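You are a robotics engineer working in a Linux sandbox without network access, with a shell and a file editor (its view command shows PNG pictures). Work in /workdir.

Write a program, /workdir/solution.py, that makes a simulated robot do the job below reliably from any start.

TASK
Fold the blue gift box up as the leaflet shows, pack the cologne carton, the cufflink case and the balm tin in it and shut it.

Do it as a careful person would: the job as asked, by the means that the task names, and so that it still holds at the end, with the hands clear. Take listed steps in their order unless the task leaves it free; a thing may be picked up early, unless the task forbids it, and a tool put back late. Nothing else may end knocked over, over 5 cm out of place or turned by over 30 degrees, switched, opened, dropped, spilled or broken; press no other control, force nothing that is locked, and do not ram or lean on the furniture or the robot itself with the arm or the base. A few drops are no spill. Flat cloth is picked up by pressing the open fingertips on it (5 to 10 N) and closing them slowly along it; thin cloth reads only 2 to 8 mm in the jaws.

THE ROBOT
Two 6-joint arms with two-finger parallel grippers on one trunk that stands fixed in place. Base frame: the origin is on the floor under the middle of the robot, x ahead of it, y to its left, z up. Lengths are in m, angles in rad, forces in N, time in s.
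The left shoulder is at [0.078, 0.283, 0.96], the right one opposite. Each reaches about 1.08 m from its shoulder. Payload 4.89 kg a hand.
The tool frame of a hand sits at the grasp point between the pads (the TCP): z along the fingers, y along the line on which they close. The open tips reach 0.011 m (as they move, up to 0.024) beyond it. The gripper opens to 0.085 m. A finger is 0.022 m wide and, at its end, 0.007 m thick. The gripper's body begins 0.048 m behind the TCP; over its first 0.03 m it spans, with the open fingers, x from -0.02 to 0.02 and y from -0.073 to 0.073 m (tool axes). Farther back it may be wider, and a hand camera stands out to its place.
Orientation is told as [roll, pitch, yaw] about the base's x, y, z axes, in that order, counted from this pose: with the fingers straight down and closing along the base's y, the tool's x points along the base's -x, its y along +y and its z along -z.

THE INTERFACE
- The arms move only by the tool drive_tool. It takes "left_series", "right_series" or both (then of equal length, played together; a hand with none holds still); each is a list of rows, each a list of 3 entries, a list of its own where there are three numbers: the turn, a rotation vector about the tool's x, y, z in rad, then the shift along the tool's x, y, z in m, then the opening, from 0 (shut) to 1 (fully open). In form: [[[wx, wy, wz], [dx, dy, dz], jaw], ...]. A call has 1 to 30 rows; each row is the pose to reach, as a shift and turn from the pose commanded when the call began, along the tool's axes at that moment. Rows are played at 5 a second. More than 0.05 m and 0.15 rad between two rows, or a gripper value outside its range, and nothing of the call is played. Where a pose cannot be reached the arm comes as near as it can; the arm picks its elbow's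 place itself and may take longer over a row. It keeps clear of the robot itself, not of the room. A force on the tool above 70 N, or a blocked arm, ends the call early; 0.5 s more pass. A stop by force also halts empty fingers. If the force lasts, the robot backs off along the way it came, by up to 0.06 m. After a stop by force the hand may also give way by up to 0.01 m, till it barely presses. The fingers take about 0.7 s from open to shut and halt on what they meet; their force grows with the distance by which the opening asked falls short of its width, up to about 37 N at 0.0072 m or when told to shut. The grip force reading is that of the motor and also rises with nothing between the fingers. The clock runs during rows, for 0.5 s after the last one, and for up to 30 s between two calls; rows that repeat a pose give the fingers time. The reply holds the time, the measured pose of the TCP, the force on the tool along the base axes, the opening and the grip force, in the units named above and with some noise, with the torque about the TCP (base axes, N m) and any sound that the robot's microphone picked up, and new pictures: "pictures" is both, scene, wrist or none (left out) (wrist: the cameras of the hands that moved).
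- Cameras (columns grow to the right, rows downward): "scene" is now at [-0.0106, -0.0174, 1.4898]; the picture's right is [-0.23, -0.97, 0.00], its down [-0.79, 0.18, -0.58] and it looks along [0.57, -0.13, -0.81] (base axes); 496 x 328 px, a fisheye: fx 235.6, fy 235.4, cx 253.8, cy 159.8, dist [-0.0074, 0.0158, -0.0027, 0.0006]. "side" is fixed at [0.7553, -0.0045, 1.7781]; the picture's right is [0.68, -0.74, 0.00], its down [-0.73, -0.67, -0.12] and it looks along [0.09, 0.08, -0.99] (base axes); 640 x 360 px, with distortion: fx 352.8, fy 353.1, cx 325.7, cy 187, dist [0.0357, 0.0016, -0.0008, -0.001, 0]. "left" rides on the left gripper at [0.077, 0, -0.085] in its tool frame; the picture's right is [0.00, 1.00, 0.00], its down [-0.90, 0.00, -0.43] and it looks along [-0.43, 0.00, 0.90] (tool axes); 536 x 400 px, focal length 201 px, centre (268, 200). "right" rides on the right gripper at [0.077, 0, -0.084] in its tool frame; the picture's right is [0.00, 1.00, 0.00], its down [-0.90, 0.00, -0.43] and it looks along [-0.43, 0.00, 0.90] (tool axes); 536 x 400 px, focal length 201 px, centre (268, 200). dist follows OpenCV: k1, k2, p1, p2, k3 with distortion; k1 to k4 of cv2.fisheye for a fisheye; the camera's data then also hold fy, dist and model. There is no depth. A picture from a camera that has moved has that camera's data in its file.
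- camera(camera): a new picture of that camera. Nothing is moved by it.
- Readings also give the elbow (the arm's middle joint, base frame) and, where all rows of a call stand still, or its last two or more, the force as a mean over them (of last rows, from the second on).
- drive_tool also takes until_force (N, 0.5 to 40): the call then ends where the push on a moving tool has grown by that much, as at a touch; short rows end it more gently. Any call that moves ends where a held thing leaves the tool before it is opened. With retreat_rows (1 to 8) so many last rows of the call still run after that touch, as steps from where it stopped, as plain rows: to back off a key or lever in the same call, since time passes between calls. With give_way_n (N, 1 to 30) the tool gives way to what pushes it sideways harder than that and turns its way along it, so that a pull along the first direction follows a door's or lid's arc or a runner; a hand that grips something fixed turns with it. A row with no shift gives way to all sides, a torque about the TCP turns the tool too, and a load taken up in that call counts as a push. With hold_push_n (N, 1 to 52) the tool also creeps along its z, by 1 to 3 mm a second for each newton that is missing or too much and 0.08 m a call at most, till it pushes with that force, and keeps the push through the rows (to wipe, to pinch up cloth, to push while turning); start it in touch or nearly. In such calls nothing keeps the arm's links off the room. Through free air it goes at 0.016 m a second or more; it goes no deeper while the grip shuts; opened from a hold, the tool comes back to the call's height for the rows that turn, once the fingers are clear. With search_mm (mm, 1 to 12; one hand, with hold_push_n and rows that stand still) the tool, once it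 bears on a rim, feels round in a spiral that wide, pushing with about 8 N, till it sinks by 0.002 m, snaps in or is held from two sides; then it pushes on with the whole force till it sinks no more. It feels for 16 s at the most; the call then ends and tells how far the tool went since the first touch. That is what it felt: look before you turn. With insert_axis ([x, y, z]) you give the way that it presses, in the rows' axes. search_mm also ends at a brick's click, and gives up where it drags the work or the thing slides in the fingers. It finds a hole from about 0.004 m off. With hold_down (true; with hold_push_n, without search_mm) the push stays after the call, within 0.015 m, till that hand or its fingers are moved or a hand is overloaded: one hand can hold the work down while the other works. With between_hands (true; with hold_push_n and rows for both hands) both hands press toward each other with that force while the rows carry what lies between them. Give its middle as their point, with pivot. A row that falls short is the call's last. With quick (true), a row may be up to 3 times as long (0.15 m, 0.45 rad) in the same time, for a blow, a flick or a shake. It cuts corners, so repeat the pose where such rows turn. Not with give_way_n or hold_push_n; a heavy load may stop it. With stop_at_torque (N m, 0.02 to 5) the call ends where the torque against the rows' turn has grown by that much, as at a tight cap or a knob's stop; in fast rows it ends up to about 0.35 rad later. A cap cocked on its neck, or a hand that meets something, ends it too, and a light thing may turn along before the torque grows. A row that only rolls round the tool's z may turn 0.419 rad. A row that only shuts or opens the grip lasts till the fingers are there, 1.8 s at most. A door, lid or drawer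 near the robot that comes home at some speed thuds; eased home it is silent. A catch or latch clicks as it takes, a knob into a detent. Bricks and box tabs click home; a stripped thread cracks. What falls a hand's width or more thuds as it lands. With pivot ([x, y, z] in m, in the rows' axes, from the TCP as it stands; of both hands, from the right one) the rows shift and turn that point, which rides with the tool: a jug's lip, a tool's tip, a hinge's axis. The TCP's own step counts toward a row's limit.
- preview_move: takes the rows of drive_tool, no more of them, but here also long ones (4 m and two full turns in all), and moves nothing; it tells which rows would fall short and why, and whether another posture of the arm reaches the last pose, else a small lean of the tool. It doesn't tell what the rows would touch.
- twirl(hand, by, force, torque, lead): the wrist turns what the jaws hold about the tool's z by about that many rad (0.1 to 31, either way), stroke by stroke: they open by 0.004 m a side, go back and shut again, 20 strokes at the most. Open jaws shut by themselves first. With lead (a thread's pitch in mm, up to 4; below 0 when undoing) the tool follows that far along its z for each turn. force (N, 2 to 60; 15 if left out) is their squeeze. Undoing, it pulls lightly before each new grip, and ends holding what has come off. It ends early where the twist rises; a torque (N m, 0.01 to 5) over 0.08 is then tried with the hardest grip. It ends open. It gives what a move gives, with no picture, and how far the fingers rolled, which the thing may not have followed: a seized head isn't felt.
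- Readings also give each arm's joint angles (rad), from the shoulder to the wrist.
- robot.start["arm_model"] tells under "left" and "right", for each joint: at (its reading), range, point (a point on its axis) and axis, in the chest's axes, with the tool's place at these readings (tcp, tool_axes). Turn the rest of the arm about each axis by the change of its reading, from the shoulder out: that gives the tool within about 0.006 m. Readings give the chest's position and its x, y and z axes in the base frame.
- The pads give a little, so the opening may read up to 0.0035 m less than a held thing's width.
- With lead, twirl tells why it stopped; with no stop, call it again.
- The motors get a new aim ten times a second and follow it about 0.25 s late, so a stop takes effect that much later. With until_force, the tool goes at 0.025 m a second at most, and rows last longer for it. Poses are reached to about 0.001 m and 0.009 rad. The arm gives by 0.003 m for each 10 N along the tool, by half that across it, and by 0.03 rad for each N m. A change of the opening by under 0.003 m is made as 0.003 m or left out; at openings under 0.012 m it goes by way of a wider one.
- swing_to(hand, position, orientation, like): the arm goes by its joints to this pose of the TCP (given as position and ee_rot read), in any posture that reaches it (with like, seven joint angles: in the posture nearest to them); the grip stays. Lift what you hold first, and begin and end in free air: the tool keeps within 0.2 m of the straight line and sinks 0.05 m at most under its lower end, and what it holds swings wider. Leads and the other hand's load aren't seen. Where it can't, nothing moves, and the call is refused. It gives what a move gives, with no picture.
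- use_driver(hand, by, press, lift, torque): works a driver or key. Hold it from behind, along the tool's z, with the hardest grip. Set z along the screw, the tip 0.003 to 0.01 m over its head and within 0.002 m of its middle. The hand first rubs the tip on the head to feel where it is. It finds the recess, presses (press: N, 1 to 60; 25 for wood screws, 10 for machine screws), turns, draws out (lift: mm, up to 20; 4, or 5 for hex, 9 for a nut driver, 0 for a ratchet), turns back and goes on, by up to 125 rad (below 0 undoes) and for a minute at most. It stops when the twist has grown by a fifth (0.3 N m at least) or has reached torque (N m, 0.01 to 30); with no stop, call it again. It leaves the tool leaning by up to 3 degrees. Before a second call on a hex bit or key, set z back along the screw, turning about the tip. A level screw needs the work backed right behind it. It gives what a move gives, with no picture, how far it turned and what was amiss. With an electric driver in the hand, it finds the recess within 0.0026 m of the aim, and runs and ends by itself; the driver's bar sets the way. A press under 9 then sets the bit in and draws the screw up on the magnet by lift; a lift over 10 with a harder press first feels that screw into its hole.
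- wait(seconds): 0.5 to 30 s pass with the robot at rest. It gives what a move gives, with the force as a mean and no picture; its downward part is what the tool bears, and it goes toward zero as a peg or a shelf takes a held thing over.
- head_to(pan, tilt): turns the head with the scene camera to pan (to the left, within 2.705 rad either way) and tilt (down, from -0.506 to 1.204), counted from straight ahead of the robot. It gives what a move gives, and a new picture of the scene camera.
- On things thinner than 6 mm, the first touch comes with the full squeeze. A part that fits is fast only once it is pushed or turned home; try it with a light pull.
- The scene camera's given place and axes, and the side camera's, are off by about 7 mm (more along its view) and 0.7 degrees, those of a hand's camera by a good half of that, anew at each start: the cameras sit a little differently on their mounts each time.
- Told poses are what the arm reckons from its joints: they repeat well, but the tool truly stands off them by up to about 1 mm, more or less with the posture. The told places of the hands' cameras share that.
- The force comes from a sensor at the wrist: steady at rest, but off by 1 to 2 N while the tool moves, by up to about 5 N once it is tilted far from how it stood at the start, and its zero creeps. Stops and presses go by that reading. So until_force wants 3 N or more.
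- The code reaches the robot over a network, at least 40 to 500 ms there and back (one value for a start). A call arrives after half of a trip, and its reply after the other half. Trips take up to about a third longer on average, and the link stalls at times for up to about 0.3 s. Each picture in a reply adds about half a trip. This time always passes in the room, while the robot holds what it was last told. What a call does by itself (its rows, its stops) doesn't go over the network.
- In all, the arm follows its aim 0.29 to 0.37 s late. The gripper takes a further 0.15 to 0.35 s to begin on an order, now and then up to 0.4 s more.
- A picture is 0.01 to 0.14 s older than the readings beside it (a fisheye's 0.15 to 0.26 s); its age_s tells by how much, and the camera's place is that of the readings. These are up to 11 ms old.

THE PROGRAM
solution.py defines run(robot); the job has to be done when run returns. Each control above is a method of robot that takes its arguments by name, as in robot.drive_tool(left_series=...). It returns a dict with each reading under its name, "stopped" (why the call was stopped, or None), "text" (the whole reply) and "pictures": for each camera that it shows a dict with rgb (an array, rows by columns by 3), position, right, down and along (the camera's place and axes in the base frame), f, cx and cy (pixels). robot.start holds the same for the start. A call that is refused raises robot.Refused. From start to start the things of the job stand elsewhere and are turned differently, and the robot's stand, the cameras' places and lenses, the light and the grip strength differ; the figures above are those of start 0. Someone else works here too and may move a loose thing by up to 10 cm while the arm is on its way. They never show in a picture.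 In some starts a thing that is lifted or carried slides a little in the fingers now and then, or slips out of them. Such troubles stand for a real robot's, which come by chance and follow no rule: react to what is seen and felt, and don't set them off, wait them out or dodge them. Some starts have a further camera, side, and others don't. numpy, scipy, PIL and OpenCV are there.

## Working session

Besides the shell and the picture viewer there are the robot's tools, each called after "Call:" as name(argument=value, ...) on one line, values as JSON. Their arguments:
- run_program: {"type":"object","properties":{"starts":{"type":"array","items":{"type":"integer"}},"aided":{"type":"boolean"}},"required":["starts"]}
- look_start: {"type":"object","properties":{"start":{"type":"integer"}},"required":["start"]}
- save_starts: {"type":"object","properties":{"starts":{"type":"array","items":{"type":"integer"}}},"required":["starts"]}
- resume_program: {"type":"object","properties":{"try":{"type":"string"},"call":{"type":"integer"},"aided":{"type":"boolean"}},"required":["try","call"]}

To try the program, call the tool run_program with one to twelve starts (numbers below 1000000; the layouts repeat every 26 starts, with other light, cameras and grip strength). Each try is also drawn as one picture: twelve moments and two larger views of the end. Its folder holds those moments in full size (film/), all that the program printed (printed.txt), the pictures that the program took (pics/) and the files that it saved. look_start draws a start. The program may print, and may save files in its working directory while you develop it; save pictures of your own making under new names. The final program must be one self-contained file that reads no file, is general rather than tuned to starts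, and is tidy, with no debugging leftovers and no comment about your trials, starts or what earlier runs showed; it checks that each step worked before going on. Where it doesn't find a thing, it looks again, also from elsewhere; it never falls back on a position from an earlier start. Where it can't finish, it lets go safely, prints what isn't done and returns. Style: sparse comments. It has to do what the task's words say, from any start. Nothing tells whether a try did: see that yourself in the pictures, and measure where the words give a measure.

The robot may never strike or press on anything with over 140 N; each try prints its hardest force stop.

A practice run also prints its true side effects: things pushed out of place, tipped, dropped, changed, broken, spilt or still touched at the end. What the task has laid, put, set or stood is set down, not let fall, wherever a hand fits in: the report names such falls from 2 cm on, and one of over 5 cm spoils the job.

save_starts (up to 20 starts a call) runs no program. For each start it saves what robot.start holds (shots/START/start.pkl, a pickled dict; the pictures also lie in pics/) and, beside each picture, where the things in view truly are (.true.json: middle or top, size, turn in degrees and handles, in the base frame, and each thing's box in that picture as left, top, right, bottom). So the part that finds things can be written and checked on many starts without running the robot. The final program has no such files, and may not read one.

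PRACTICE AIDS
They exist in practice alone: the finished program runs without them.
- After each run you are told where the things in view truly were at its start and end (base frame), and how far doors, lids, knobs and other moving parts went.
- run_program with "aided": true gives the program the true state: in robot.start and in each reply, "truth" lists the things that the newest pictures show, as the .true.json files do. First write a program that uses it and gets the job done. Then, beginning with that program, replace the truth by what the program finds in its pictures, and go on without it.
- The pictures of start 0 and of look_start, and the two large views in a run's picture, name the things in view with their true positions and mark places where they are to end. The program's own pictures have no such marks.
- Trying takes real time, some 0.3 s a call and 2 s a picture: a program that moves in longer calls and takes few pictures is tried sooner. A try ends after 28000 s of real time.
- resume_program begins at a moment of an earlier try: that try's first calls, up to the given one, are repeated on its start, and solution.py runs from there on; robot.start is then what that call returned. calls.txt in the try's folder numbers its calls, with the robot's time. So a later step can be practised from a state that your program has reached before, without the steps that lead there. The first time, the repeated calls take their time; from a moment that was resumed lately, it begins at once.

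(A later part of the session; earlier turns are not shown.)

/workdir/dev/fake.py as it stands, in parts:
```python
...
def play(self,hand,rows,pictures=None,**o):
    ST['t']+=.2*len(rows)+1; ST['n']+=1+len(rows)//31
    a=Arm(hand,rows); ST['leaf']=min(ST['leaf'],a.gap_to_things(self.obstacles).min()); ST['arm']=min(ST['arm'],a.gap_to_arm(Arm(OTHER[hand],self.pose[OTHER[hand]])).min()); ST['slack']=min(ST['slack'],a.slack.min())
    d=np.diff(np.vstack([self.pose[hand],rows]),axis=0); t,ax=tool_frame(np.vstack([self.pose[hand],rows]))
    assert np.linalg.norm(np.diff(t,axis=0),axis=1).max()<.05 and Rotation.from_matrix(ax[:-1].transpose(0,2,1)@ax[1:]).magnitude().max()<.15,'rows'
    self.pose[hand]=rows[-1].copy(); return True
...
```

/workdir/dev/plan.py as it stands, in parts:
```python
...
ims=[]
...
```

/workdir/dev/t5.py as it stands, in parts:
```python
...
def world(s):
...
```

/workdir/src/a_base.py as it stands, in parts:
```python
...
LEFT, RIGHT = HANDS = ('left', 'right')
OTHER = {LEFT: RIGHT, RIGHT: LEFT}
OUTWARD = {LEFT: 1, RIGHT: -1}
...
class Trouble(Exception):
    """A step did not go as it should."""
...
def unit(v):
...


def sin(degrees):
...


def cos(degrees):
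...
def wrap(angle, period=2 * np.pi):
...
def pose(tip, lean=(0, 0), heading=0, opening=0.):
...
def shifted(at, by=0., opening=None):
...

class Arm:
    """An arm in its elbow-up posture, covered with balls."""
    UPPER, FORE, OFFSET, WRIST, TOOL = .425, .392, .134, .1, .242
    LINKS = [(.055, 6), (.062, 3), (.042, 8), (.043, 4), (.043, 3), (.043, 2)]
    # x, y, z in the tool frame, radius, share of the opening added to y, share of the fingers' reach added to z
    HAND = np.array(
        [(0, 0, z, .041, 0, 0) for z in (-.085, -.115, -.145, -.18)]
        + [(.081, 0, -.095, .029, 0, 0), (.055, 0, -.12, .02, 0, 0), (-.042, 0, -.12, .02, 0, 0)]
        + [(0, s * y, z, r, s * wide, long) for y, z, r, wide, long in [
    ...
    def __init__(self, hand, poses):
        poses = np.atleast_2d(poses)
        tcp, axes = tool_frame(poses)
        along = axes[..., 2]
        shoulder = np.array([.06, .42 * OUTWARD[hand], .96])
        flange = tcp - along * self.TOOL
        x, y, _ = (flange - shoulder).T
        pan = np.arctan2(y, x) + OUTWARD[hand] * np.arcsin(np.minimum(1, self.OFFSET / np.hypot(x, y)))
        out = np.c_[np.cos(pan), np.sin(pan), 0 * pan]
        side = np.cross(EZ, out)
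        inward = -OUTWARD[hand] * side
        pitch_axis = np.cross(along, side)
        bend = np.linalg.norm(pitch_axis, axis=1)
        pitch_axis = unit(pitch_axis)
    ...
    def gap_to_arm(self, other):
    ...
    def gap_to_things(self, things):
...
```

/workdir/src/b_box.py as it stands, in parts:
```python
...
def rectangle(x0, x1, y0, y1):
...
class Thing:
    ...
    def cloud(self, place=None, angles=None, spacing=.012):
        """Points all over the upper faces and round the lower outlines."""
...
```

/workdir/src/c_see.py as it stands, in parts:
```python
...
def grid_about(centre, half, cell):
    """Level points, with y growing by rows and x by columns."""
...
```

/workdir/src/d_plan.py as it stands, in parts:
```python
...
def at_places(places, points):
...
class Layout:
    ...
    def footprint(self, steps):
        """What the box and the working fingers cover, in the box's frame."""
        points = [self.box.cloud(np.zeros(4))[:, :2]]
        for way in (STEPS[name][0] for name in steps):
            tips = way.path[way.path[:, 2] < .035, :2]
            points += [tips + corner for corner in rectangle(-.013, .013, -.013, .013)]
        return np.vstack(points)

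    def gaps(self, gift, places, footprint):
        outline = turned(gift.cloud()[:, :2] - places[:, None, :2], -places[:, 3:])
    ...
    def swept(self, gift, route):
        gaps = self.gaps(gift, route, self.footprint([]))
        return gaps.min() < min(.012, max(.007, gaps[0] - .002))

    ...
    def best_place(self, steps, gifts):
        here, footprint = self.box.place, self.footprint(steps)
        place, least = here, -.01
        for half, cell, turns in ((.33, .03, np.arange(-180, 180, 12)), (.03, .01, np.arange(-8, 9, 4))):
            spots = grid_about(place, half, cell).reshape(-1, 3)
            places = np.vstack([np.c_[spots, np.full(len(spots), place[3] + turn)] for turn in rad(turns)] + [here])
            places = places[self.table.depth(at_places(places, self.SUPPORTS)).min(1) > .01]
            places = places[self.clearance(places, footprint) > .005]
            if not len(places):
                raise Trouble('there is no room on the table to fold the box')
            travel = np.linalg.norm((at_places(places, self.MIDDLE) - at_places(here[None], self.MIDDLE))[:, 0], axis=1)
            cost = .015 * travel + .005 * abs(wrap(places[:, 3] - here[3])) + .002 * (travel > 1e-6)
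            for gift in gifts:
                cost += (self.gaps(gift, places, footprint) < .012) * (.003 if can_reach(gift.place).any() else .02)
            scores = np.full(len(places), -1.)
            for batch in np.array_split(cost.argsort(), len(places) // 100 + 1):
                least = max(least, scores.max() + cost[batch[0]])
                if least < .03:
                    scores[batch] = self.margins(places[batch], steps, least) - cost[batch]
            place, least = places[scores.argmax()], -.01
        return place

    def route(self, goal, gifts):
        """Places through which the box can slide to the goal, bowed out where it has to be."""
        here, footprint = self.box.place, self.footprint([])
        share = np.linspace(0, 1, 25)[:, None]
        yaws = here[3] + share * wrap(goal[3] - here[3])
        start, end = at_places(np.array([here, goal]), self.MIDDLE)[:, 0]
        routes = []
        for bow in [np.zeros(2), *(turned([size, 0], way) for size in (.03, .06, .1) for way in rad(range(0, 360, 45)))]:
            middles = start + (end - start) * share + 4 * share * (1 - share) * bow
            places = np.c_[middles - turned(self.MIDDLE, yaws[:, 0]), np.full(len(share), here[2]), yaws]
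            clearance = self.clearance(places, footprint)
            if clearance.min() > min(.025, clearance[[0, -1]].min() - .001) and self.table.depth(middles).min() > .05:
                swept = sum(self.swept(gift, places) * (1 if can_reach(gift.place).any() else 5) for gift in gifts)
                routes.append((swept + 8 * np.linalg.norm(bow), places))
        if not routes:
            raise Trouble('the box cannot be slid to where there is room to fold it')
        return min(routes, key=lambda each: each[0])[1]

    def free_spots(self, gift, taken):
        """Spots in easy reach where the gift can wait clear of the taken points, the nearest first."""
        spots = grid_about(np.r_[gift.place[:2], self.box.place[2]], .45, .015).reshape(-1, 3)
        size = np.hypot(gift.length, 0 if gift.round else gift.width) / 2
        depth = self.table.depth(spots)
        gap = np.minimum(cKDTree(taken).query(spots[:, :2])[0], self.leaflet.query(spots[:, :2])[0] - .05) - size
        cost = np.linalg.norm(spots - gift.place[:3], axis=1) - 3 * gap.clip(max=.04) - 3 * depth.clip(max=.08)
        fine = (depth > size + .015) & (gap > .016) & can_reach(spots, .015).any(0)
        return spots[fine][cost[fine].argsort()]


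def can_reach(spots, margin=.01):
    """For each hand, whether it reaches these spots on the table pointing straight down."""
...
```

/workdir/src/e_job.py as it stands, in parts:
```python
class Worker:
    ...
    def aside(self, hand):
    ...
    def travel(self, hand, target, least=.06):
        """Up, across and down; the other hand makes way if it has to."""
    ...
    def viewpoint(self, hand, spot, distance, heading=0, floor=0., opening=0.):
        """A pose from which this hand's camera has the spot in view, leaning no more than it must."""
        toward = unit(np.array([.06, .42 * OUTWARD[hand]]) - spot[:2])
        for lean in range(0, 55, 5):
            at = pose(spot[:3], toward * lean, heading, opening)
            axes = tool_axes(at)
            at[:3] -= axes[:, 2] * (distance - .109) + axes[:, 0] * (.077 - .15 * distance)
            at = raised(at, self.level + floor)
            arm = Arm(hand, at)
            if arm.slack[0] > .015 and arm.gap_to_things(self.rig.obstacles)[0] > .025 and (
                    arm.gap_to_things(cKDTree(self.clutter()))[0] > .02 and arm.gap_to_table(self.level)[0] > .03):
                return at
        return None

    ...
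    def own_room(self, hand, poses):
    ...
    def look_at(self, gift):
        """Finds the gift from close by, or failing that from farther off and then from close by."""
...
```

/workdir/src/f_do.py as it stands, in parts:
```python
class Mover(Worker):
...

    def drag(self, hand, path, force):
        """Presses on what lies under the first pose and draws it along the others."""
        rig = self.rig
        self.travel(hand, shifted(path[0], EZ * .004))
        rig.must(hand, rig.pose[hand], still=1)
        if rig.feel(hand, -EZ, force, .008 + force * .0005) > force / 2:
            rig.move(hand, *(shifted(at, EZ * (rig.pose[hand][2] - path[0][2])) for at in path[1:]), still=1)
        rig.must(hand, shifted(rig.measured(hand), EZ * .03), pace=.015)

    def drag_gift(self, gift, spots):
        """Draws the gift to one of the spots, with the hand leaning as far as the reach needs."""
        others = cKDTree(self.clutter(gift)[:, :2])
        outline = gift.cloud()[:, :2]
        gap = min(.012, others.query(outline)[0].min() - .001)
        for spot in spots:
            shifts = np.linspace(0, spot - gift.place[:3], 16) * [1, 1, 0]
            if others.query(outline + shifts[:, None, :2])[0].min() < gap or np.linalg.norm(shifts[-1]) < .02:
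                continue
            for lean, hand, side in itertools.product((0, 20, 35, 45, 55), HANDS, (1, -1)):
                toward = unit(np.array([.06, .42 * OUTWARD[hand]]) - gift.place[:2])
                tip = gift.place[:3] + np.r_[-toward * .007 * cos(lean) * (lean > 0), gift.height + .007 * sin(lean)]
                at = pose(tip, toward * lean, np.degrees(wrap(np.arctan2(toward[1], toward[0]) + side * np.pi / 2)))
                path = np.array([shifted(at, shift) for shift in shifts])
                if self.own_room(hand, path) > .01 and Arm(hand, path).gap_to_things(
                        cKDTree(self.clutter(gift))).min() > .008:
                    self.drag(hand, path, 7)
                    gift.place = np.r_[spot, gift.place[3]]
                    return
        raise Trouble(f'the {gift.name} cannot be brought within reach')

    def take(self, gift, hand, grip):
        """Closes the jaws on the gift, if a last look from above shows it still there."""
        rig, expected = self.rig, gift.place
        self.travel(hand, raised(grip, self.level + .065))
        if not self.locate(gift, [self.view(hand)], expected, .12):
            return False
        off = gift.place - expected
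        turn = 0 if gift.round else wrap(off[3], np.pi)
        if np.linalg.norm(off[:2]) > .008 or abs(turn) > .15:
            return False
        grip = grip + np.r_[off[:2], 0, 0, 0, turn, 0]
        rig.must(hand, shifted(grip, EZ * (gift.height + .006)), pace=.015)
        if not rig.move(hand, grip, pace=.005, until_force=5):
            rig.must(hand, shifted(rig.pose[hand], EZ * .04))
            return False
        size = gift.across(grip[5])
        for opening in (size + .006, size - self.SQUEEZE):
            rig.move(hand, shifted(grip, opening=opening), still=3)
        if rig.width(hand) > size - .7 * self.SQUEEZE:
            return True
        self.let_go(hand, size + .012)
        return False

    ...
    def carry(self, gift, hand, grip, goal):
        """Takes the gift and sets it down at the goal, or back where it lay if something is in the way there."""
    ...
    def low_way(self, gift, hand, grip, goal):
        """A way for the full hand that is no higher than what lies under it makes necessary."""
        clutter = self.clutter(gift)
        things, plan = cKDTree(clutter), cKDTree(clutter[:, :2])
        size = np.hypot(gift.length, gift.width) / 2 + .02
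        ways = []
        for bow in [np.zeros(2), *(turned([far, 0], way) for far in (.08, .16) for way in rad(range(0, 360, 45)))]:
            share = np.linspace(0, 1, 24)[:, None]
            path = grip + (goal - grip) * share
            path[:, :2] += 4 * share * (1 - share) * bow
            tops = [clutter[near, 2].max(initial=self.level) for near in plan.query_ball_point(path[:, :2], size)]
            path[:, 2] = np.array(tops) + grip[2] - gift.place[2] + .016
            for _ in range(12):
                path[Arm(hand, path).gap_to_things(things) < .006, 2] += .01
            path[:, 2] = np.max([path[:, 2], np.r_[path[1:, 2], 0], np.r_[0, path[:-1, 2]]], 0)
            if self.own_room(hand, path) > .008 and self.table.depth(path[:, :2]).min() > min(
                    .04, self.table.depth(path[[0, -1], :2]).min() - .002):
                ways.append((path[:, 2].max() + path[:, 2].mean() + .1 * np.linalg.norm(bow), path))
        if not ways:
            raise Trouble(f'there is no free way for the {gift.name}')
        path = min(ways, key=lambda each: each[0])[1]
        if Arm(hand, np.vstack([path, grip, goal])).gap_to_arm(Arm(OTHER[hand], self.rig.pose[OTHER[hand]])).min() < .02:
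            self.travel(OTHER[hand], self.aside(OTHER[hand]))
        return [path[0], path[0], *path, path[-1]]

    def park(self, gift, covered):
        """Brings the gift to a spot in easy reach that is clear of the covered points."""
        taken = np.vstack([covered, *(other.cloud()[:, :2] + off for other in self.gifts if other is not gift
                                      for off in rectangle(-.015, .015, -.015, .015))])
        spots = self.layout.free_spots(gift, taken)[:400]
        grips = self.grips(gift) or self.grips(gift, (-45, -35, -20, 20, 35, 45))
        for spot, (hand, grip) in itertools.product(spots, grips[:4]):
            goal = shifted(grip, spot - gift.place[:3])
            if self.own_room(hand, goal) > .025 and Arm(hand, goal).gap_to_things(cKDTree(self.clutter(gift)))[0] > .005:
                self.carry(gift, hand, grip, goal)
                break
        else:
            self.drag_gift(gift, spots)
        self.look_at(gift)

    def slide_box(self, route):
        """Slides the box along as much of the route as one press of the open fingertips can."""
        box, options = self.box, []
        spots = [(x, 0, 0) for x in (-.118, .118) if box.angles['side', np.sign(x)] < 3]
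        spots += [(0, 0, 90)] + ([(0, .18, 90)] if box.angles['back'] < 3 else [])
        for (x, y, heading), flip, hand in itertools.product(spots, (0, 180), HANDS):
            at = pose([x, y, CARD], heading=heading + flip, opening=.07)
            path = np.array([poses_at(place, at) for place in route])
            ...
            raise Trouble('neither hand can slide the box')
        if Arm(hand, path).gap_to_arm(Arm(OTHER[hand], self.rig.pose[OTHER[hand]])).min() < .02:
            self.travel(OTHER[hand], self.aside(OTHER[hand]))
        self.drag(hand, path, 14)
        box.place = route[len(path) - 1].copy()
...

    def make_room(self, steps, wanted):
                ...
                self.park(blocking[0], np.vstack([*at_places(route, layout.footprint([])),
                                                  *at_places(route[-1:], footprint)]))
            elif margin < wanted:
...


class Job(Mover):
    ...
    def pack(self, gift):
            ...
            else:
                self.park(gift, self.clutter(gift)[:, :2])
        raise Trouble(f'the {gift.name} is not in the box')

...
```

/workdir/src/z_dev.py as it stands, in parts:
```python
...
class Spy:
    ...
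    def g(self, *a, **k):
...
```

Call:
resume_program(try="047_start1", call=407, aided=true)

```text
start 1: the program ran to its end; ended at 1180 s after 89 calls; force stops 0; side effects: none; picture: runs/048_start1/film.png
truly, at the start (base frame, m): blue gift box middle [0.675, 0.152, 0.741], turned -31.0 degrees; cologne carton middle [0.927, 0.121, 0.751], turned -1.0 degrees; blue gift box inside top [0.675, 0.153, 0.743], turned -31.0 degrees; cufflink case middle [0.482, -0.022, 0.751], turned -19.0 degrees; balm tin middle [0.948, -0.002, 0.75], turned 34.0 degrees; blue gift box inner wall middle [0.598, 0.023, 0.741], turned to -0.0 degrees (shut 90.0, open 0.0); blue gift box wall top middle [0.613, 0.048, 0.741], turned to -0.0 degrees (shut 90.0, open 0.0); blue gift box left back ear middle [0.619, 0.289, 0.741], turned to 0.0 degrees (shut 90.0, open 0.0); blue gift box left side middle [0.573, 0.212, 0.741], turned to -0.0 degrees (shut 90.0, open 0.0); blue gift box right front ear middle [0.73, 0.014, 0.741], turned to -0.0 degrees (shut 90.0, open 0.0); blue gift box front wall middle [0.628, 0.074, 0.741], turned to -0.0 degrees (shut 90.0, open 0.0); blue gift box left lid wing middle [0.675, 0.36, 0.741], turned to 0.0 degrees (shut 90.0, open 0.0); blue gift box left front ear middle [0.527, 0.135, 0.741], turned to -0.0 degrees (shut 90.0, open 0.0); blue gift box back wall middle [0.721, 0.23, 0.741], turned to -0.0 degrees (shut 90.0, open 0.0); blue gift box lid middle [0.765, 0.303, 0.741], turned to -0.0 degrees (shut 90.0, open 0.0); blue gift box right side middle [0.776, 0.091, 0.741], turned to -0.0 degrees (shut 90.0, open 0.0)
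truly, at the end (base frame, m): blue gift box middle [0.674, 0.145, 0.741], turned -30.0 degrees; cologne carton middle [0.675, 0.147, 0.754], turned 60.0 degrees; blue gift box inside top [0.675, 0.146, 0.743], turned -30.0 degrees; cufflink case middle [0.718, 0.124, 0.754], turned -30.0 degrees; balm tin middle [0.632, 0.172, 0.753], turned 28.0 degrees; blue gift box wall top middle [0.644, 0.092, 0.795], turned to 83.7 degrees (shut 90.0, open 0.0); blue gift box right front ear middle [0.698, 0.061, 0.768], turned to 89.6 degrees (shut 90.0, open 0.0); blue gift box front wall middle [0.642, 0.089, 0.768], turned to 89.5 degrees (shut 90.0, open 0.0); blue gift box inner wall middle [0.646, 0.095, 0.769], turned to 95.5 degrees (shut 90.0, open 0.0); blue gift box lid flap middle [0.648, 0.099, 0.767], turned to 85.0 degrees (shut 90.0, open 0.0); blue gift box lid middle [0.677, 0.151, 0.792], turned to 94.8 degrees (shut 90.0, open 0.0); blue gift box back wall middle [0.706, 0.201, 0.768], turned to 87.9 degrees (shut 90.0, open 0.0); blue gift box right back ear middle [0.758, 0.166, 0.768], turned to 90.8 degrees (shut 90.0, open 0.0); blue gift box left front ear middle [0.59, 0.123, 0.768], turned to 89.6 degrees (shut 90.0, open 0.0); blue gift box right lid wing middle [0.75, 0.107, 0.772], turned to 96.5 degrees (shut 90.0, open 0.0); blue gift box right side middle [0.753, 0.099, 0.768], turned to 89.8 degrees (shut 90.0, open 0.0)
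truly, parts that move: blue gift box inner wall turns from 90 (shut) to 0 (open) degrees: -0 at the start, -0 to 108.7 on the way, 95.5 at the end; blue gift box wall top turns from 90 (shut) to 0 (open) degrees: -0 at the start, -0 to 89.2 on the way, 83.7 at the end; blue gift box left back ear turns from 90 (shut) to 0 (open) degrees: 0 at the start, -6.7 to 162.5 on the way, 91 at the end; blue gift box left side turns from 90 (shut) to 0 (open) degrees: -0 at the start, -0 to 89.8 on the way, 89.8 at the end; blue gift box right front ear turns from 90 (shut) to 0 (open) degrees: -0 at the start, -0 to 104 on the way, 89.6 at the end; blue gift box front wall turns from 90 (shut) to 0 (open) degrees: -0 at the start, -0 to 90.5 on the way, 89.5 at the end; blue gift box left lid wing turns from 90 (shut) to 0 (open) degrees: 0 at the start, 0 to 158.7 on the way, 95.1 at the end; blue gift box left front ear turns from 90 (shut) to 0 (open) degrees: -0 at the start, -0 to 102.9 on the way, 89.6 at the end
```

```bash
cd /workdir; dev/lg
```

```text
== /workdir/runs/048_start1
407 0s pack cologne carton
  409 look_at col [929 121 739   0] err(-1.5 -0.0 -1 t0)
409 971s park cologne carton
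409 971s carry cologne carton left 0>0
  417 carry None
  421 look_at col [861 116 739   0] err(-0.5 -1.4 -1 t0)
421 989s carry cologne carton left -0>61
  432 carry None
  434 look_at col [676 147 742  61] err(-0.7 -0.0 -1 t0)
434 1022s pack balm tin
  436 look_at bal [948  -1 739   7] err(0.3 -1.4 0 t0)
436 1026s park balm tin
436 1026s carry balm tin left 7>7
  446 carry None
  448 look_at bal [873  30 739   6] err(0.1 -0.7 0 t0)
448 1050s carry balm tin left -24>-29
  458 carry None
  460 look_at bal [631 174 742   0] err(1.1 -2.3 0 t0)
460 1077s pack cufflink case
  462 look_at cuf [481 -21 739 162] err(0.5 -1.4 -1 t0)
462 1081s carry cufflink case left -18>-29
  473 carry None
  475 look_at cuf [718 124 742 152] err(-0.3 0.8 -2 t0)
  479 look_at_box 0.674 0.147 331 err(0.3 -0.4 -0.8) fr=89/90 to=81/84 in=90/95 ba=43/43 fl=55/56 s-=90 w-=96/95 e--=91/90 e-+=91 s+=89 w+=97/96 e+-=87/90 e++=91/93 q0.91
479 1117s shut 
  496 look_at_box 0.673 0.145 331 err(0.8 0.3 -0.7) fr=90/90 to=78/84 in=90/96 ba=86/88 li=92/95 fl=87/85 s-=92 w-=92 e--=91/90 e-+=91 s+=90/90 w+=87/96 e+-=87/90 e++=91/91 q0.97
end 496 1180s real 246 cpu 8
```

View /workdir/runs/048_start1/film.png

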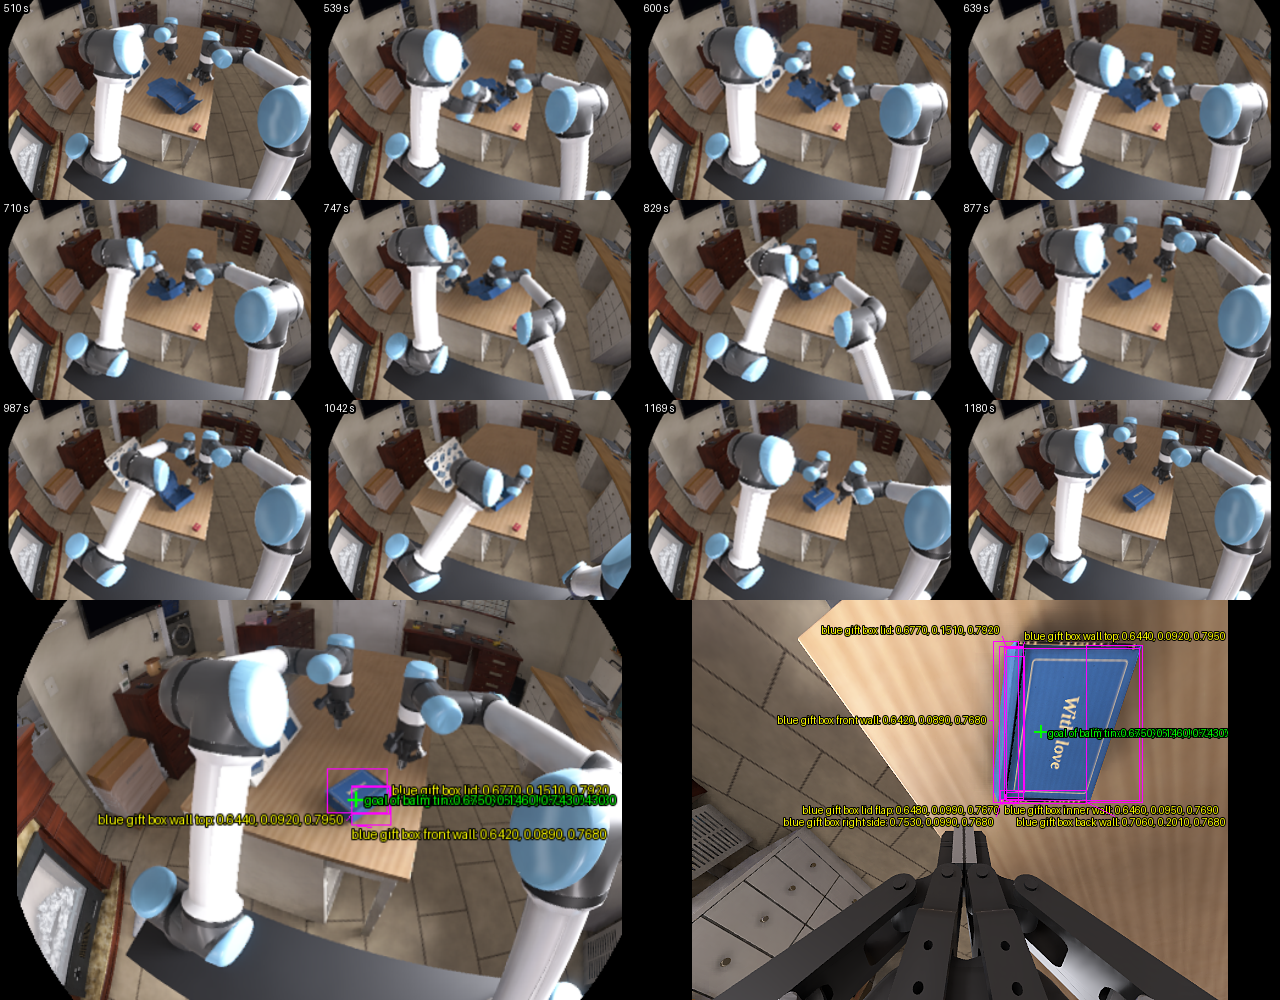

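```bash
cd /workdir; dev/dry 0
```

```text
0 TROUBLE the cologne carton cannot be brought within reach @['make_room', 'park', 'drag_gift'] drag-o | 6s 1c 1p leaf48 arm291 sl33 cpu4
1 ok slide LOCK TRAY carry-ol20 carry-ol carry-ar20 carry-al carry-ul SHUT | 912s 265c 45p leaf48 arm-2 sl10 cpu11
2 TROUBLE the cologne carton cannot be brought within reach @['pack', 'park', 'drag_gift'] carry-ul slide LOCK TRAY drag-o | 687s 203c 32p leaf48 arm-2 sl21 cpu20
3 ok slide LOCK TRAY carry-or carry-al carry-ul SHUT | 829s 242c 41p leaf28 arm-2 sl20 cpu9
4 TROUBLE the balm tin cannot be brought within reach @['pack', 'park', 'drag_gift'] carry-ul slide LOCK TRAY carry-ol35 carry-ol drag-a | 757s 225c 37p leaf35 arm-2 sl17 cpu22
5 ok carry-ul LOCK TRAY carry-ol carry-ar carry-ul SHUT | 858s 251c 42p leaf38 arm-2 sl16 cpu7
6 ok carry-ul slide LOCK TRAY drag-o carry-or carry-al45 carry-al carry-ul SHUT | 920s 270c 47p leaf25 arm-2 sl12 cpu11
7 ok LOCK TRAY carry-or carry-al carry-ul SHUT | 826s 239c 39p leaf34 arm-2 sl11 cpu6
8 ok slide LOCK TRAY carry-ol20 carry-ol carry-al carry-ul SHUT | 855s 253c 43p leaf48 arm-2 sl20 cpu9
9 TROUBLE the cologne carton cannot be brought within reach @['pack', 'park', 'drag_gift'] slide LOCK TRAY drag-o | 669s 194c 29p leaf48 arm-2 sl9 cpu13
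10 ok slide LOCK TRAY carry-ol35 carry-ol carry-al carry-ul SHUT | 887s 256c 43p leaf30 arm-2 sl10 cpu16
11 ok slide LOCK TRAY carry-or carry-al carry-ul SHUT | 844s 245c 41p leaf48 arm-2 sl13 cpu9
12 ok LOCK TRAY carry-or35 carry-ol carry-ar20 carry-ar carry-ul SHUT | 898s 259c 43p leaf48 arm-2 sl-2 cpu7
13 ok slide LOCK TRAY carry-ol carry-ar carry-ul SHUT | 862s 247c 41p leaf19 arm-2 sl-13 cpu11
14 ok carry-ul slide LOCK TRAY carry-ol20 carry-ol carry-ar35 carry-al carry-ul SHUT | 931s 276c 48p leaf47 arm-2 sl7 cpu12
15 ok LOCK TRAY carry-ol carry-ar20 carry-ar carry-ul SHUT | 855s 249c 41p leaf46 arm-2 sl14 cpu7
16 ok slide LOCK TRAY carry-or35 carry-ol carry-ar35 carry-ar carry-ul SHUT | 919s 267c 45p leaf23 arm-2 sl5 cpu15
17 ok LOCK TRAY carry-ol20 carry-ol carry-ar20 carry-ar carry-ul SHUT | 883s 259c 43p leaf48 arm-2 sl12 cpu7
18 ok carry-ul slide LOCK TRAY carry-ol20 carry-ol carry-al20 carry-al carry-ul SHUT | 917s 273c 48p leaf48 arm-2 sl7 cpu11
19 TROUBLE the cufflink case cannot be brought within reach @['make_room', 'park', 'drag_gift'] drag-u | 5s 1c 1p leaf48 arm291 sl125 cpu3
20 TROUBLE the cologne carton cannot be brought within reach @['pack', 'park', 'drag_gift'] carry-ul slide LOCK TRAY drag-o | 688s 203c 32p leaf48 arm-2 sl18 cpu16
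21 ok slide LOCK TRAY carry-or20 carry-or carry-ar35 carry-al carry-ur SHUT | 912s 266c 45p leaf11 arm-2 sl10 cpu17
22 TROUBLE the cufflink case is not in the box @['pack'] carry-ul slide LOCK TRAY carry-or carry-ar carry-ul carry-ul carry-ul carry-ul carry-ul carry-ul carry-ul carry-ul | 973s 309c 54p leaf34 arm-2 sl13 cpu13
23 ok LOCK TRAY carry-or carry-al carry-ul SHUT | 815s 238c 39p leaf48 arm-2 sl17 cpu6
24 ok slide LOCK TRAY carry-ol carry-ar carry-ul SHUT | 846s 245c 41p leaf48 arm-2 sl7 cpu9
25 ok slide LOCK TRAY carry-or45 carry-ol carry-ar carry-ul SHUT | 895s 257c 43p leaf46 arm-2 sl13 cpu10
```

```bash
cd /workdir; OMP_NUM_THREADS=1 python3 dev/plan.py 0 2 4 9 19 20 2>&1 | cut -c1-150
```

```text
0 TROUBLE the cologne carton cannot be brought within reach @['make_room', 'park', 'drag_gift'] drag-o | 6s 1c 1p leaf48 arm291 sl33 cpu3
2 TROUBLE the cologne carton cannot be brought within reach @['pack', 'park', 'drag_gift'] carry-ul slide LOCK TRAY drag-o | 687s 203c 32p leaf48 arm-
4 TROUBLE the balm tin cannot be brought within reach @['pack', 'park', 'drag_gift'] carry-ul slide LOCK TRAY carry-ol35 carry-ol drag-a | 757s 225c 3
9 TROUBLE the cologne carton cannot be brought within reach @['pack', 'park', 'drag_gift'] slide LOCK TRAY drag-o | 669s 194c 29p leaf48 arm-2 sl9 cpu
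19 TROUBLE the cufflink case cannot be brought within reach @['make_room', 'park', 'drag_gift'] drag-u | 5s 1c 1p leaf48 arm291 sl125 cpu3
20 TROUBLE the cologne carton cannot be brought within reach @['pack', 'park', 'drag_gift'] carry-ul slide LOCK TRAY drag-o | 688s 203c 32p leaf48 arm
```

View /workdir/v/a.png

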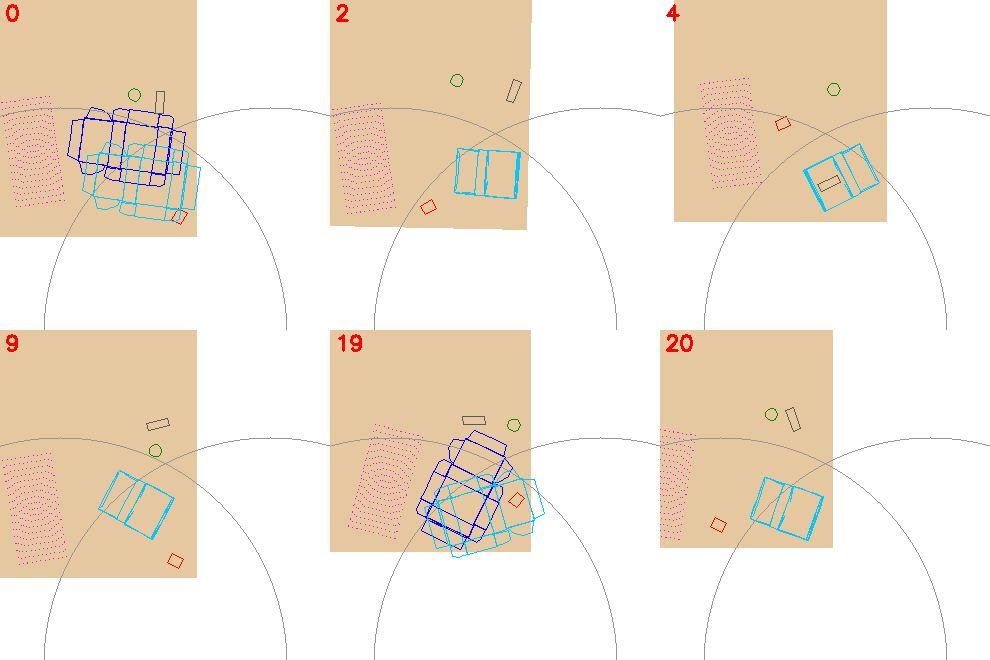

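```bash
cd /workdir; cat > /tmp/q.py <<'E'
exec(open('/workdir/dev/t5.py').read().split("if __name__")[0])
for h in (90,135):
  print('head',h,[ (l,round(max([r for r in np.arange(.8,1.2,.005) if Arm(RIGHT,pose([.06+r,-.42,.763],(-l,0),h)).slack[0]>0],default=0),3)) for l in (0,20,35,45,55,60,70,80)])
for s in range(26):
    b,l,tab,G=world(s)
    print(s,[ (g.name[1],[int(1e3*np.hypot(*(g.place[:2]-[.06,.42*o]))) for o in (1,-1)], int(1e3*min(np.linalg.norm(g.place[:3]-[.078,.283*o,.96]) for o in (1,-1)))) for g in G])
E
python3 /tmp/q.py | sed 's/np.float64//g'; grep -n "carry\|look_at col" runs/047_start1/log.txt | head
```

```text
head 90 [(0, (0.915)), (20, (1.0)), (35, (1.05)), (45, (1.07)), (55, (1.085)), (60, (1.085)), (70, (1.075)), (80, (1.06))]
head 135 [(0, (0.915)), (20, (1.0)), (35, (1.05)), (45, (1.07)), (55, (1.085)), (60, (1.085)), (70, (1.075)), (80, (1.06))]
0 [('o', [1011, 1029], 974), ('u', [673, 597], 554), ('a', [1005, 1102], 980)]
1 [('o', [917, 1021], 891), ('u', [611, 580], 528), ('a', [983, 981], 940)]
2 [('o', [1093, 1034], 1003), ('u', [613, 772], 587), ('a', [1052, 1167], 1032)]
3 [('o', [880, 832], 794), ('u', [480, 550], 429), ('a', [875, 684], 668)]
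4 [('o', [1006, 1066], 975), ('u', [775, 596], 573), ('a', [1082, 1054], 1019)]
5 [('o', [878, 977], 851), ('u', [497, 572], 448), ('a', [936, 820], 794)]
6 [('o', [1071, 1012], 981), ('u', [755, 609], 580), ('a', [1032, 1113], 1005)]
7 [('o', [913, 808], 780), ('u', [430, 627], 400), ('a', [857, 653], 638)]
8 [('o', [919, 1043], 897), ('u', [445, 718], 434), ('a', [857, 1056], 847)]
9 [('o', [1038, 1061], 1002), ('u', [621, 561], 513), ('a', [937, 972], 901)]
10 [('o', [1015, 925], 898), ('u', [612, 439], 405), ('a', [722, 559], 531)]
11 [('o', [998, 818], 804), ('u', [450, 668], 427), ('a', [868, 701], 681)]
12 [('o', [978, 1012], 942), ('u', [662, 532], 496), ('a', [994, 931], 899)]
13 [('o', [874, 751], 724), ('u', [487, 646], 453), ('a', [940, 871], 838)]
14 [('o', [985, 1104], 964), ('u', [607, 663], 562), ('a', [996, 1019], 959)]
15 [('o', [869, 846], 805), ('u', [481, 585], 436), ('a', [1004, 932], 901)]
16 [('o', [951, 995], 916), ('u', [554, 671], 517), ('a', [1033, 996], 961)]
17 [('o', [918, 1026], 894), ('u', [707, 516], 491), ('a', [1026, 975], 942)]
18 [('o', [911, 972], 878), ('u', [559, 632], 513), ('a', [978, 1099], 957)]
19 [('o', [1035, 1101], 1005), ('u', [832, 739], 706), ('a', [1079, 1018], 988)]
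20 [('o', [1024, 1124], 1001), ('u', [626, 793], 602), ('a', [1023, 1185], 1010)]
21 [('o', [1043, 910], 890), ('u', [978, 813], 796), ('a', [1036, 1003], 968)]
22 [('o', [1197, 677], 739), ('u', [802, 389], 413), ('a', [1340, 745], 828)]
23 [('o', [985, 894], 866), ('u', [639, 418], 392), ('a', [771, 906], 747)]
24 [('o', [891, 976], 862), ('u', [617, 518], 475), ('a', [961, 904], 870)]
25 [('o', [1099, 1022], 994), ('u', [709, 535], 507), ('a', [982, 896], 867)]
19:  409 look_at col [928 121 739   0] err(-1.2 -0.0 -1 t0)
21:409 972s carry cologne carton left 0>0
22:  418 carry None
23:  436 look_at col [856 117 739   1] err(-0.4 -1.5 -1 t0)
24:436 1033s carry cologne carton left 1>61
25:  446 carry None
26:  448 look_at col [676 148 742  61] err(-0.4 0.3 -0 t0)
30:450 1062s carry balm tin left 7>7
31:  459 carry None
33:461 1086s carry balm tin left -24>-29
```

```bash
cd /workdir; dev/raw 47 409 421 | cut -c1-150; sed -n 17,26p runs/047_start1/log.txt | cut -c1-200; echo; dev/raw 48 409 421 | cut -c1-150
```

```text
410 d l [234.5 102.6 66.1] [-0.5 -0.1 1.4] w52.1/0 [39.4 -121.2 209.8] [-0.3 0.1 0.5] w0.0/32
412 d l [234.4 104. 38.2] [-1. 0.2 1.1] w52.1/0 [39.4 -121.1 209.8] [-0.7 0.2 0.5] w0.0/32
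413 d l [234.8 104.4 8.5] [-1.3 -0.2 1.3] w52.1/0 [39.4 -121.1 209.8] [-0.3 -0.1 0.5] w0.0/32
414 d l [234.6 104.1 8.8] [-0.9 0.3 1.] w30.0/0 [39.4 -121.1 209.8] [0. -0.1 0.7] w0.0/32
415 d l [214.6 108.5 21.1] [-0.7 -0. 1.7] w30.0/0 [39.4 -121.1 209.8] [-0.3 0.1 0.4] w0.0/32
416 d l [214.7 108.2 18.9] [-0.9 0. 1.4] w30.0/0 [39.4 -121.1 209.7] [-0.1 0.3 0.4] w0.0/32
417 d l [214.4 108. 20.2] [-0.8 -0.1 1.6] w39.2/0 [39.4 -121.1 209.8] [-0.4 -0. 0.5] w0.0/32
418 d l [214.1 108. 70.7] [-0.4 -0.2 0.8] w39.2/0 [39.4 -121.1 209.7] [-0.2 0.2 0.5] w0.0/32
419 d l [239.2 128. 97.8] [-0.8 0.2 0.8] w0.0/33 [39.4 -121.1 209.8] [-0.1 0.6 0.5] w0.0/32
421 d l [178.6 71.8 222.7] [-0.9 0.5 0.6] w0.0/33 [39.4 -121.1 209.8] [-0.2 -0. -0.4] w0.0/32
  407 look_at_box 0.674 0.147 331 err(0.4 -0.5 -0.7) fr=89/90 to=79/84 in=90/95 ba=44/44 fl=56/56 s-=89 w-=95/95 e--=91/90 e-+=95 s+=89 w+=97/96 e+-=89/90 e++=94/96 q0.68
407 967s pack cologne carton
  409 look_at col [928 121 739   0] err(-1.2 -0.0 -1 t0)
409 972s park cologne carton
409 972s carry cologne carton left 0>0
  418 carry None
  436 look_at col [856 117 739   1] err(-0.4 -1.5 -1 t0)
436 1033s carry cologne carton left 1>61
  446 carry None
  448 look_at col [676 148 742  61] err(-0.4 0.3 -0 t0)

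410 d l [235. 102.5 65.6] [-0.7 -0. 1.3] w52.1/0 [39.3 -121.4 209.8] [-0.6 0.6 0.1] w0.0/32
412 d l [235.2 103.9 38.2] [-0.6 -0.6 1.1] w52.1/0 [39.3 -121.3 209.7] [-0.3 0.6 0.5] w0.0/32
413 d l [235.1 104. 9.2] [-0.7 0.4 1.3] w52.1/0 [39.4 -121.3 209.8] [-0.5 0.7 0.5] w0.0/32
414 d l [234.8 103.6 9.2] [-1. -0.1 0.8] w38.1/0 [39.4 -121.3 209.7] [-0.6 0.5 0.3] w0.0/32
415 d l [235. 103.7 8.5] [-0.6 0.1 1.2] w30.0/0 [39.4 -121.3 209.7] [-0.5 0.4 0.5] w0.0/32
416 d l [234.7 103.5 8.9] [-0.5 0.1 1.2] w44.0/0 [39.3 -121.3 209.7] [-0.7 0.5 0.1] w0.0/32
417 d l [234.8 103.7 70.3] [-0.6 0.2 0.7] w44.0/0 [39.3 -121.4 209.7] [-0.5 0.7 0.4] w0.0/32
418 d l [251.1 122.6 99.8] [-0.5 -0.2 0.8] w0.0/34 [39.2 -121.3 209.7] [-0.1 0.3 0.7] w0.0/32
420 d l [205.5 83.3 124.6] [-0.7 0.4 0.4] w0.0/34 [39.4 -121.3 209.8] [-0.1 0.5 0.2] w0.0/32
```

```bash
cd /workdir; python3 - <<'E'
import re
def sub(f,a,b,n=1):
    s=open(f).read(); assert s.count(a)>=1,(f,a[:50]); open(f,'w').write(s.replace(a,b) if n==0 else s.replace(a,b,n))
def between(f,a,b,new):
    s=open(f).read(); i=s.index(a); j=s.index(b,i) if b else len(s); open(f,'w').write(s[:i]+new+s[j:])
open('dev/ed.py','w').write('''def sub(f,a,b,n=1):
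    f='/workdir/src/'+f; s=open(f).read(); assert s.count(a)>=1,(f,a[:50]); open(f,'w').write(s.replace(a,b) if n==0 else s.replace(a,b,n))
def between(f,a,b,new):
    f='/workdir/src/'+f; s=open(f).read(); i=s.index(a); j=s.index(b,i) if b else len(s); open(f,'w').write(s[:i]+new+s[j:])
''')
d='src/d_plan.py'
sub(d,"points = [self.box.cloud(np.zeros(4))[:, :2]]","points = [self.box.cloud(np.zeros(4), spacing=.005)[:, :2]]")
sub(d,"return np.vstack(points)\n\n    def gaps","return np.unique(np.round(np.vstack(points) / .002), axis=0) * .002\n\n    def gaps")
sub(d,"max(.007, gaps[0] - .002))","max(.003, gaps[0] - .002))")
between(d,"    def free_spots",None,'''    def free_spots(self, gift, taken, farthest):
        """Spots where the gift can wait clear of the taken points; near ones in easy reach come first."""
        spots = grid_about(np.r_[gift.place[:2], self.box.place[2]], .45, .015).reshape(-1, 3)
        size = np.hypot(gift.length, 0 if gift.round else gift.width) / 2
        depth, beyond, way = self.table.depth(spots), out_of_reach(spots), np.linalg.norm(spots - gift.place[:3], axis=1)
        gap = np.minimum(cKDTree(taken).query(spots[:, :2])[0], self.leaflet.query(spots[:, :2])[0] - .05) - size
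        cost = way - 3 * gap.clip(max=.04) - 3 * depth.clip(max=.08) + 4 * beyond + .2 * (beyond > 0)
        fine = (depth > size + .015) & (gap > .012) & (beyond <= farthest) & (way > .02)
        return spots[fine][cost[fine].argsort()]


def out_of_reach(spots):
    """By how much these spots on the table lie beyond the easy reach of a hand that points straight down."""
    spots = np.atleast_2d(spots)
    poses = np.c_[spots[:, :3], np.zeros((len(spots), 4))]
    return np.min([.015 - Arm(hand, poses).slack for hand in HANDS], 0).clip(0)
''')
sub(d,"(.003 if can_reach(gift.place).any() else .02)","(.02 if out_of_reach(gift.place)[0] else .003)")
sub(d,"(1 if can_reach(gift.place).any() else 5)","(5 if out_of_reach(gift.place)[0] else 1)")
f='src/f_do.py'
between(f,"    def drag_gift","    def take(",'''    def drag_gift(self, gift, spots):
        """Draws the gift to one of the spots, with the hand leaning as far as the reach needs."""
        clutter, outline = self.clutter(gift), gift.cloud()[:, :2]
        things, plan = cKDTree(clutter), cKDTree(clutter[:, :2])
        gap = min(.012, plan.query(outline)[0].min() - .002)

        def free(hand, poses):
            return self.own_room(hand, poses) > .01 and Arm(hand, poses).gap_to_things(things).min() > .008

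        starts = []
        for lean, hand, side in itertools.product((0, 20, 35, 45, 55), HANDS, (1, -1)):
            toward = unit(shoulder_of(hand)[:2] - gift.place[:2])
            tip = gift.place[:3] + np.r_[-toward * .007 * cos(lean) * (lean > 0), gift.height + .007 * sin(lean)]
            at = pose(tip, toward * lean, np.degrees(wrap(np.arctan2(toward[1], toward[0]) + side * np.pi / 2)))
            starts += [(hand, at)] * int(free(hand, at))
        for spot in spots:
            shifts = np.linspace(0, spot - gift.place[:3], 16) * [1, 1, 0]
            if plan.query(outline + shifts[:, None, :2])[0].min() < gap:
                continue
            for hand, at in starts:
                path = np.array([shifted(at, shift) for shift in shifts])
                if free(hand, path):
                    self.make_way(hand, path)
                    self.drag(hand, path, 7)
                    gift.place = np.r_[spot, gift.place[3]]
                    return
        raise Trouble(f'the {gift.name} cannot be moved')

''')
sub(f,'''        if Arm(hand, np.vstack([path, grip, goal])).gap_to_arm(Arm(OTHER[hand], self.rig.pose[OTHER[hand]])).min() < .02:
            self.travel(OTHER[hand], self.aside(OTHER[hand]))
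''','''        self.make_way(hand, np.vstack([path, grip, goal]))
''')
sub(f,'''        if Arm(hand, path).gap_to_arm(Arm(OTHER[hand], self.rig.pose[OTHER[hand]])).min() < .02:
            self.travel(OTHER[hand], self.aside(OTHER[hand]))
''','''        self.make_way(hand, path)
''')
sub(f,'''    def drag(self, hand''','''    def make_way(self, hand, poses):
        other = OTHER[hand]
        if Arm(hand, poses).gap_to_arm(Arm(other, self.rig.pose[other])).min() < .02:
            self.travel(other, self.aside(other))

    def drag(self, hand''')
between(f,"    def park(","    def slide_box",'''    def park(self, gift, covered, farthest):
        """Brings the gift to a spot that is clear of the covered points and at most so far out of easy reach."""
        taken = np.vstack([covered, *(other.cloud()[:, :2] + off for other in self.gifts if other is not gift
                                      for off in rectangle(-.015, .015, -.015, .015))])
        spots, things = self.layout.free_spots(gift, taken, farthest), cKDTree(self.clutter(gift))
        grips = self.grips(gift)[:3] + self.grips(gift, (-45, -35, -20, 20, 35, 45))[:6]
        for spot, (hand, grip) in itertools.product(spots, grips):
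            goal = shifted(grip, spot - gift.place[:3])
            if self.own_room(hand, goal) > .02 and Arm(hand, goal).gap_to_things(things)[0] > .005:
                self.carry(gift, hand, grip, goal)
                break
        else:
            self.drag_gift(gift, spots)
        self.look_at(gift)

''')
sub(f,'''*at_places(route[-1:], footprint)]))''','''*at_places(route[-1:], footprint)]), .1)''')
sub(f,"self.park(gift, self.clutter(gift)[:, :2])","self.park(gift, self.clutter(gift)[:, :2], max(0, out_of_reach(gift.place)[0] - .02))")
a='src/a_base.py'
sub(a,"        shoulder = np.array([.06, .42 * OUTWARD[hand], .96])\n","        shoulder = shoulder_of(hand)\n")
sub(a,"class Arm:",'''def shoulder_of(hand):
    """Where the arm's first two axes cross."""
    return np.array([.06, .42 * OUTWARD[hand], .96])


class Arm:''')
sub('src/e_job.py',"unit(np.array([.06, .42 * OUTWARD[hand]]) - spot[:2])","unit(shoulder_of(hand)[:2] - spot[:2])")
E
cat >> dev/fake.py <<'E'
E
sed -i "s/ST\['slack'\]=min(ST\['slack'\],a.slack.min())/ST['slack']=min(ST['slack'],a.slack.min()); a.slack.min()<-.001 and EV.append('!%s%.0f'%([f.name for f in traceback.extract_stack() if f.name not in ('play','move','must','follow','h')][-1],a.slack.min()*1e3))/" dev/fake.py; dev/dry 0
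```

```text
0 ok carry-or35 carry-ul slide LOCK TRAY carry-or35 carry-or carry-al45 carry-al carry-ul SHUT | 976s 287c 51p leaf28 arm-2 sl3 cpu18
1 ok slide LOCK TRAY carry-ol20 carry-ol carry-ar20 carry-al carry-ul SHUT | 912s 265c 45p leaf48 arm-2 sl10 cpu13
2 ok carry-ul slide LOCK TRAY drag-o carry-ol19 carry-or drag-a carry-al carry-ul SHUT | 940s 275c 48p leaf48 arm-2 sl5 cpu18
3 ok slide LOCK TRAY carry-or carry-al carry-ul SHUT | 829s 242c 41p leaf28 arm-2 sl20 cpu12
4 TROUBLE the balm tin cannot be moved @['pack', 'park', 'drag_gift'] carry-ul slide LOCK TRAY carry-ol35 carry-ol drag-a | 757s 225c 37p leaf35 arm-2 sl17 cpu15
5 ok carry-ul LOCK TRAY carry-ol carry-ar carry-ul SHUT | 858s 251c 42p leaf38 arm-2 sl16 cpu8
6 ok carry-ul slide LOCK TRAY drag-o carry-or carry-al45 carry-al carry-ul SHUT | 919s 269c 47p leaf22 arm-2 sl14 cpu15
7 ok LOCK TRAY carry-or carry-al carry-ul SHUT | 826s 239c 39p leaf34 arm-2 sl11 cpu6
8 ok slide LOCK TRAY carry-ol20 carry-ol carry-al carry-ul SHUT | 855s 253c 43p leaf48 arm-2 sl20 cpu11
9 ok slide LOCK TRAY drag-o carry-ol35 carry-ol carry-al20 carry-al carry-ul SHUT | 929s 271c 46p leaf48 arm-2 sl2 cpu13
10 ok slide LOCK TRAY carry-ol35 carry-ol carry-al carry-ul SHUT | 887s 256c 43p leaf30 arm-2 sl10 cpu13
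11 TROUBLE the arms are in each other's way @['crease', 'fold', 'take_stand', 'both_to'] slide | 59s 13c 2p leaf48 arm61 sl95 cpu4
12 ok LOCK TRAY carry-or35 carry-ol !travel-2 carry-ar20 carry-ar carry-ul SHUT | 898s 259c 43p leaf48 arm-2 sl-2 cpu7
13 ok slide LOCK !stand_down-13 !travel-13 TRAY carry-ol carry-ar carry-ul SHUT | 862s 247c 41p leaf19 arm-2 sl-13 cpu13
14 ok carry-ul slide LOCK TRAY carry-ol20 carry-ol carry-ar35 carry-al carry-ul SHUT | 931s 276c 48p leaf47 arm-2 sl7 cpu16
15 ok LOCK TRAY carry-ol carry-ar20 carry-ar carry-ul SHUT | 855s 249c 41p leaf46 arm-2 sl14 cpu8
16 ok slide LOCK TRAY carry-or45 carry-ol carry-ar35 carry-ar carry-ul SHUT | 921s 265c 45p leaf23 arm-2 sl2 cpu13
17 ok LOCK TRAY carry-ol20 carry-ol carry-ar20 carry-ar carry-ul SHUT | 882s 259c 43p leaf48 arm-2 sl12 cpu8
18 ok carry-ul slide LOCK TRAY carry-ol20 carry-ol carry-al20 carry-al carry-ul SHUT | 918s 274c 48p leaf48 arm-2 sl7 cpu16
19 ok carry-ul20 slide LOCK TRAY drag-o carry-ol carry-ar45 carry-ar carry-ul20 carry-ul SHUT | 962s 281c 49p leaf22 arm-2 sl6 cpu17
20 TROUBLE the cologne carton cannot be moved @['pack', 'park', 'drag_gift'] carry-ul slide LOCK TRAY drag-o | 688s 203c 32p leaf48 arm-2 sl18 cpu12
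21 ok slide LOCK TRAY carry-or20 carry-or carry-ar45 carry-ar carry-ur SHUT | 903s 264c 45p leaf48 arm-2 sl11 cpu11
22 ok carry-ul slide LOCK TRAY carry-or carry-ar carry-ul carry-ul carry-ul carry-ur SHUT | 960s 287c 50p leaf34 arm-2 sl10 cpu15
23 ok LOCK TRAY carry-or carry-al carry-ul SHUT | 815s 238c 39p leaf48 arm-2 sl17 cpu6
24 ok slide LOCK TRAY carry-ol carry-ar carry-ul SHUT | 846s 245c 41p leaf48 arm-2 sl7 cpu11
25 ok slide LOCK TRAY carry-or45 carry-ol carry-ar carry-ul SHUT | 895s 257c 43p leaf46 arm-2 sl13 cpu11
```

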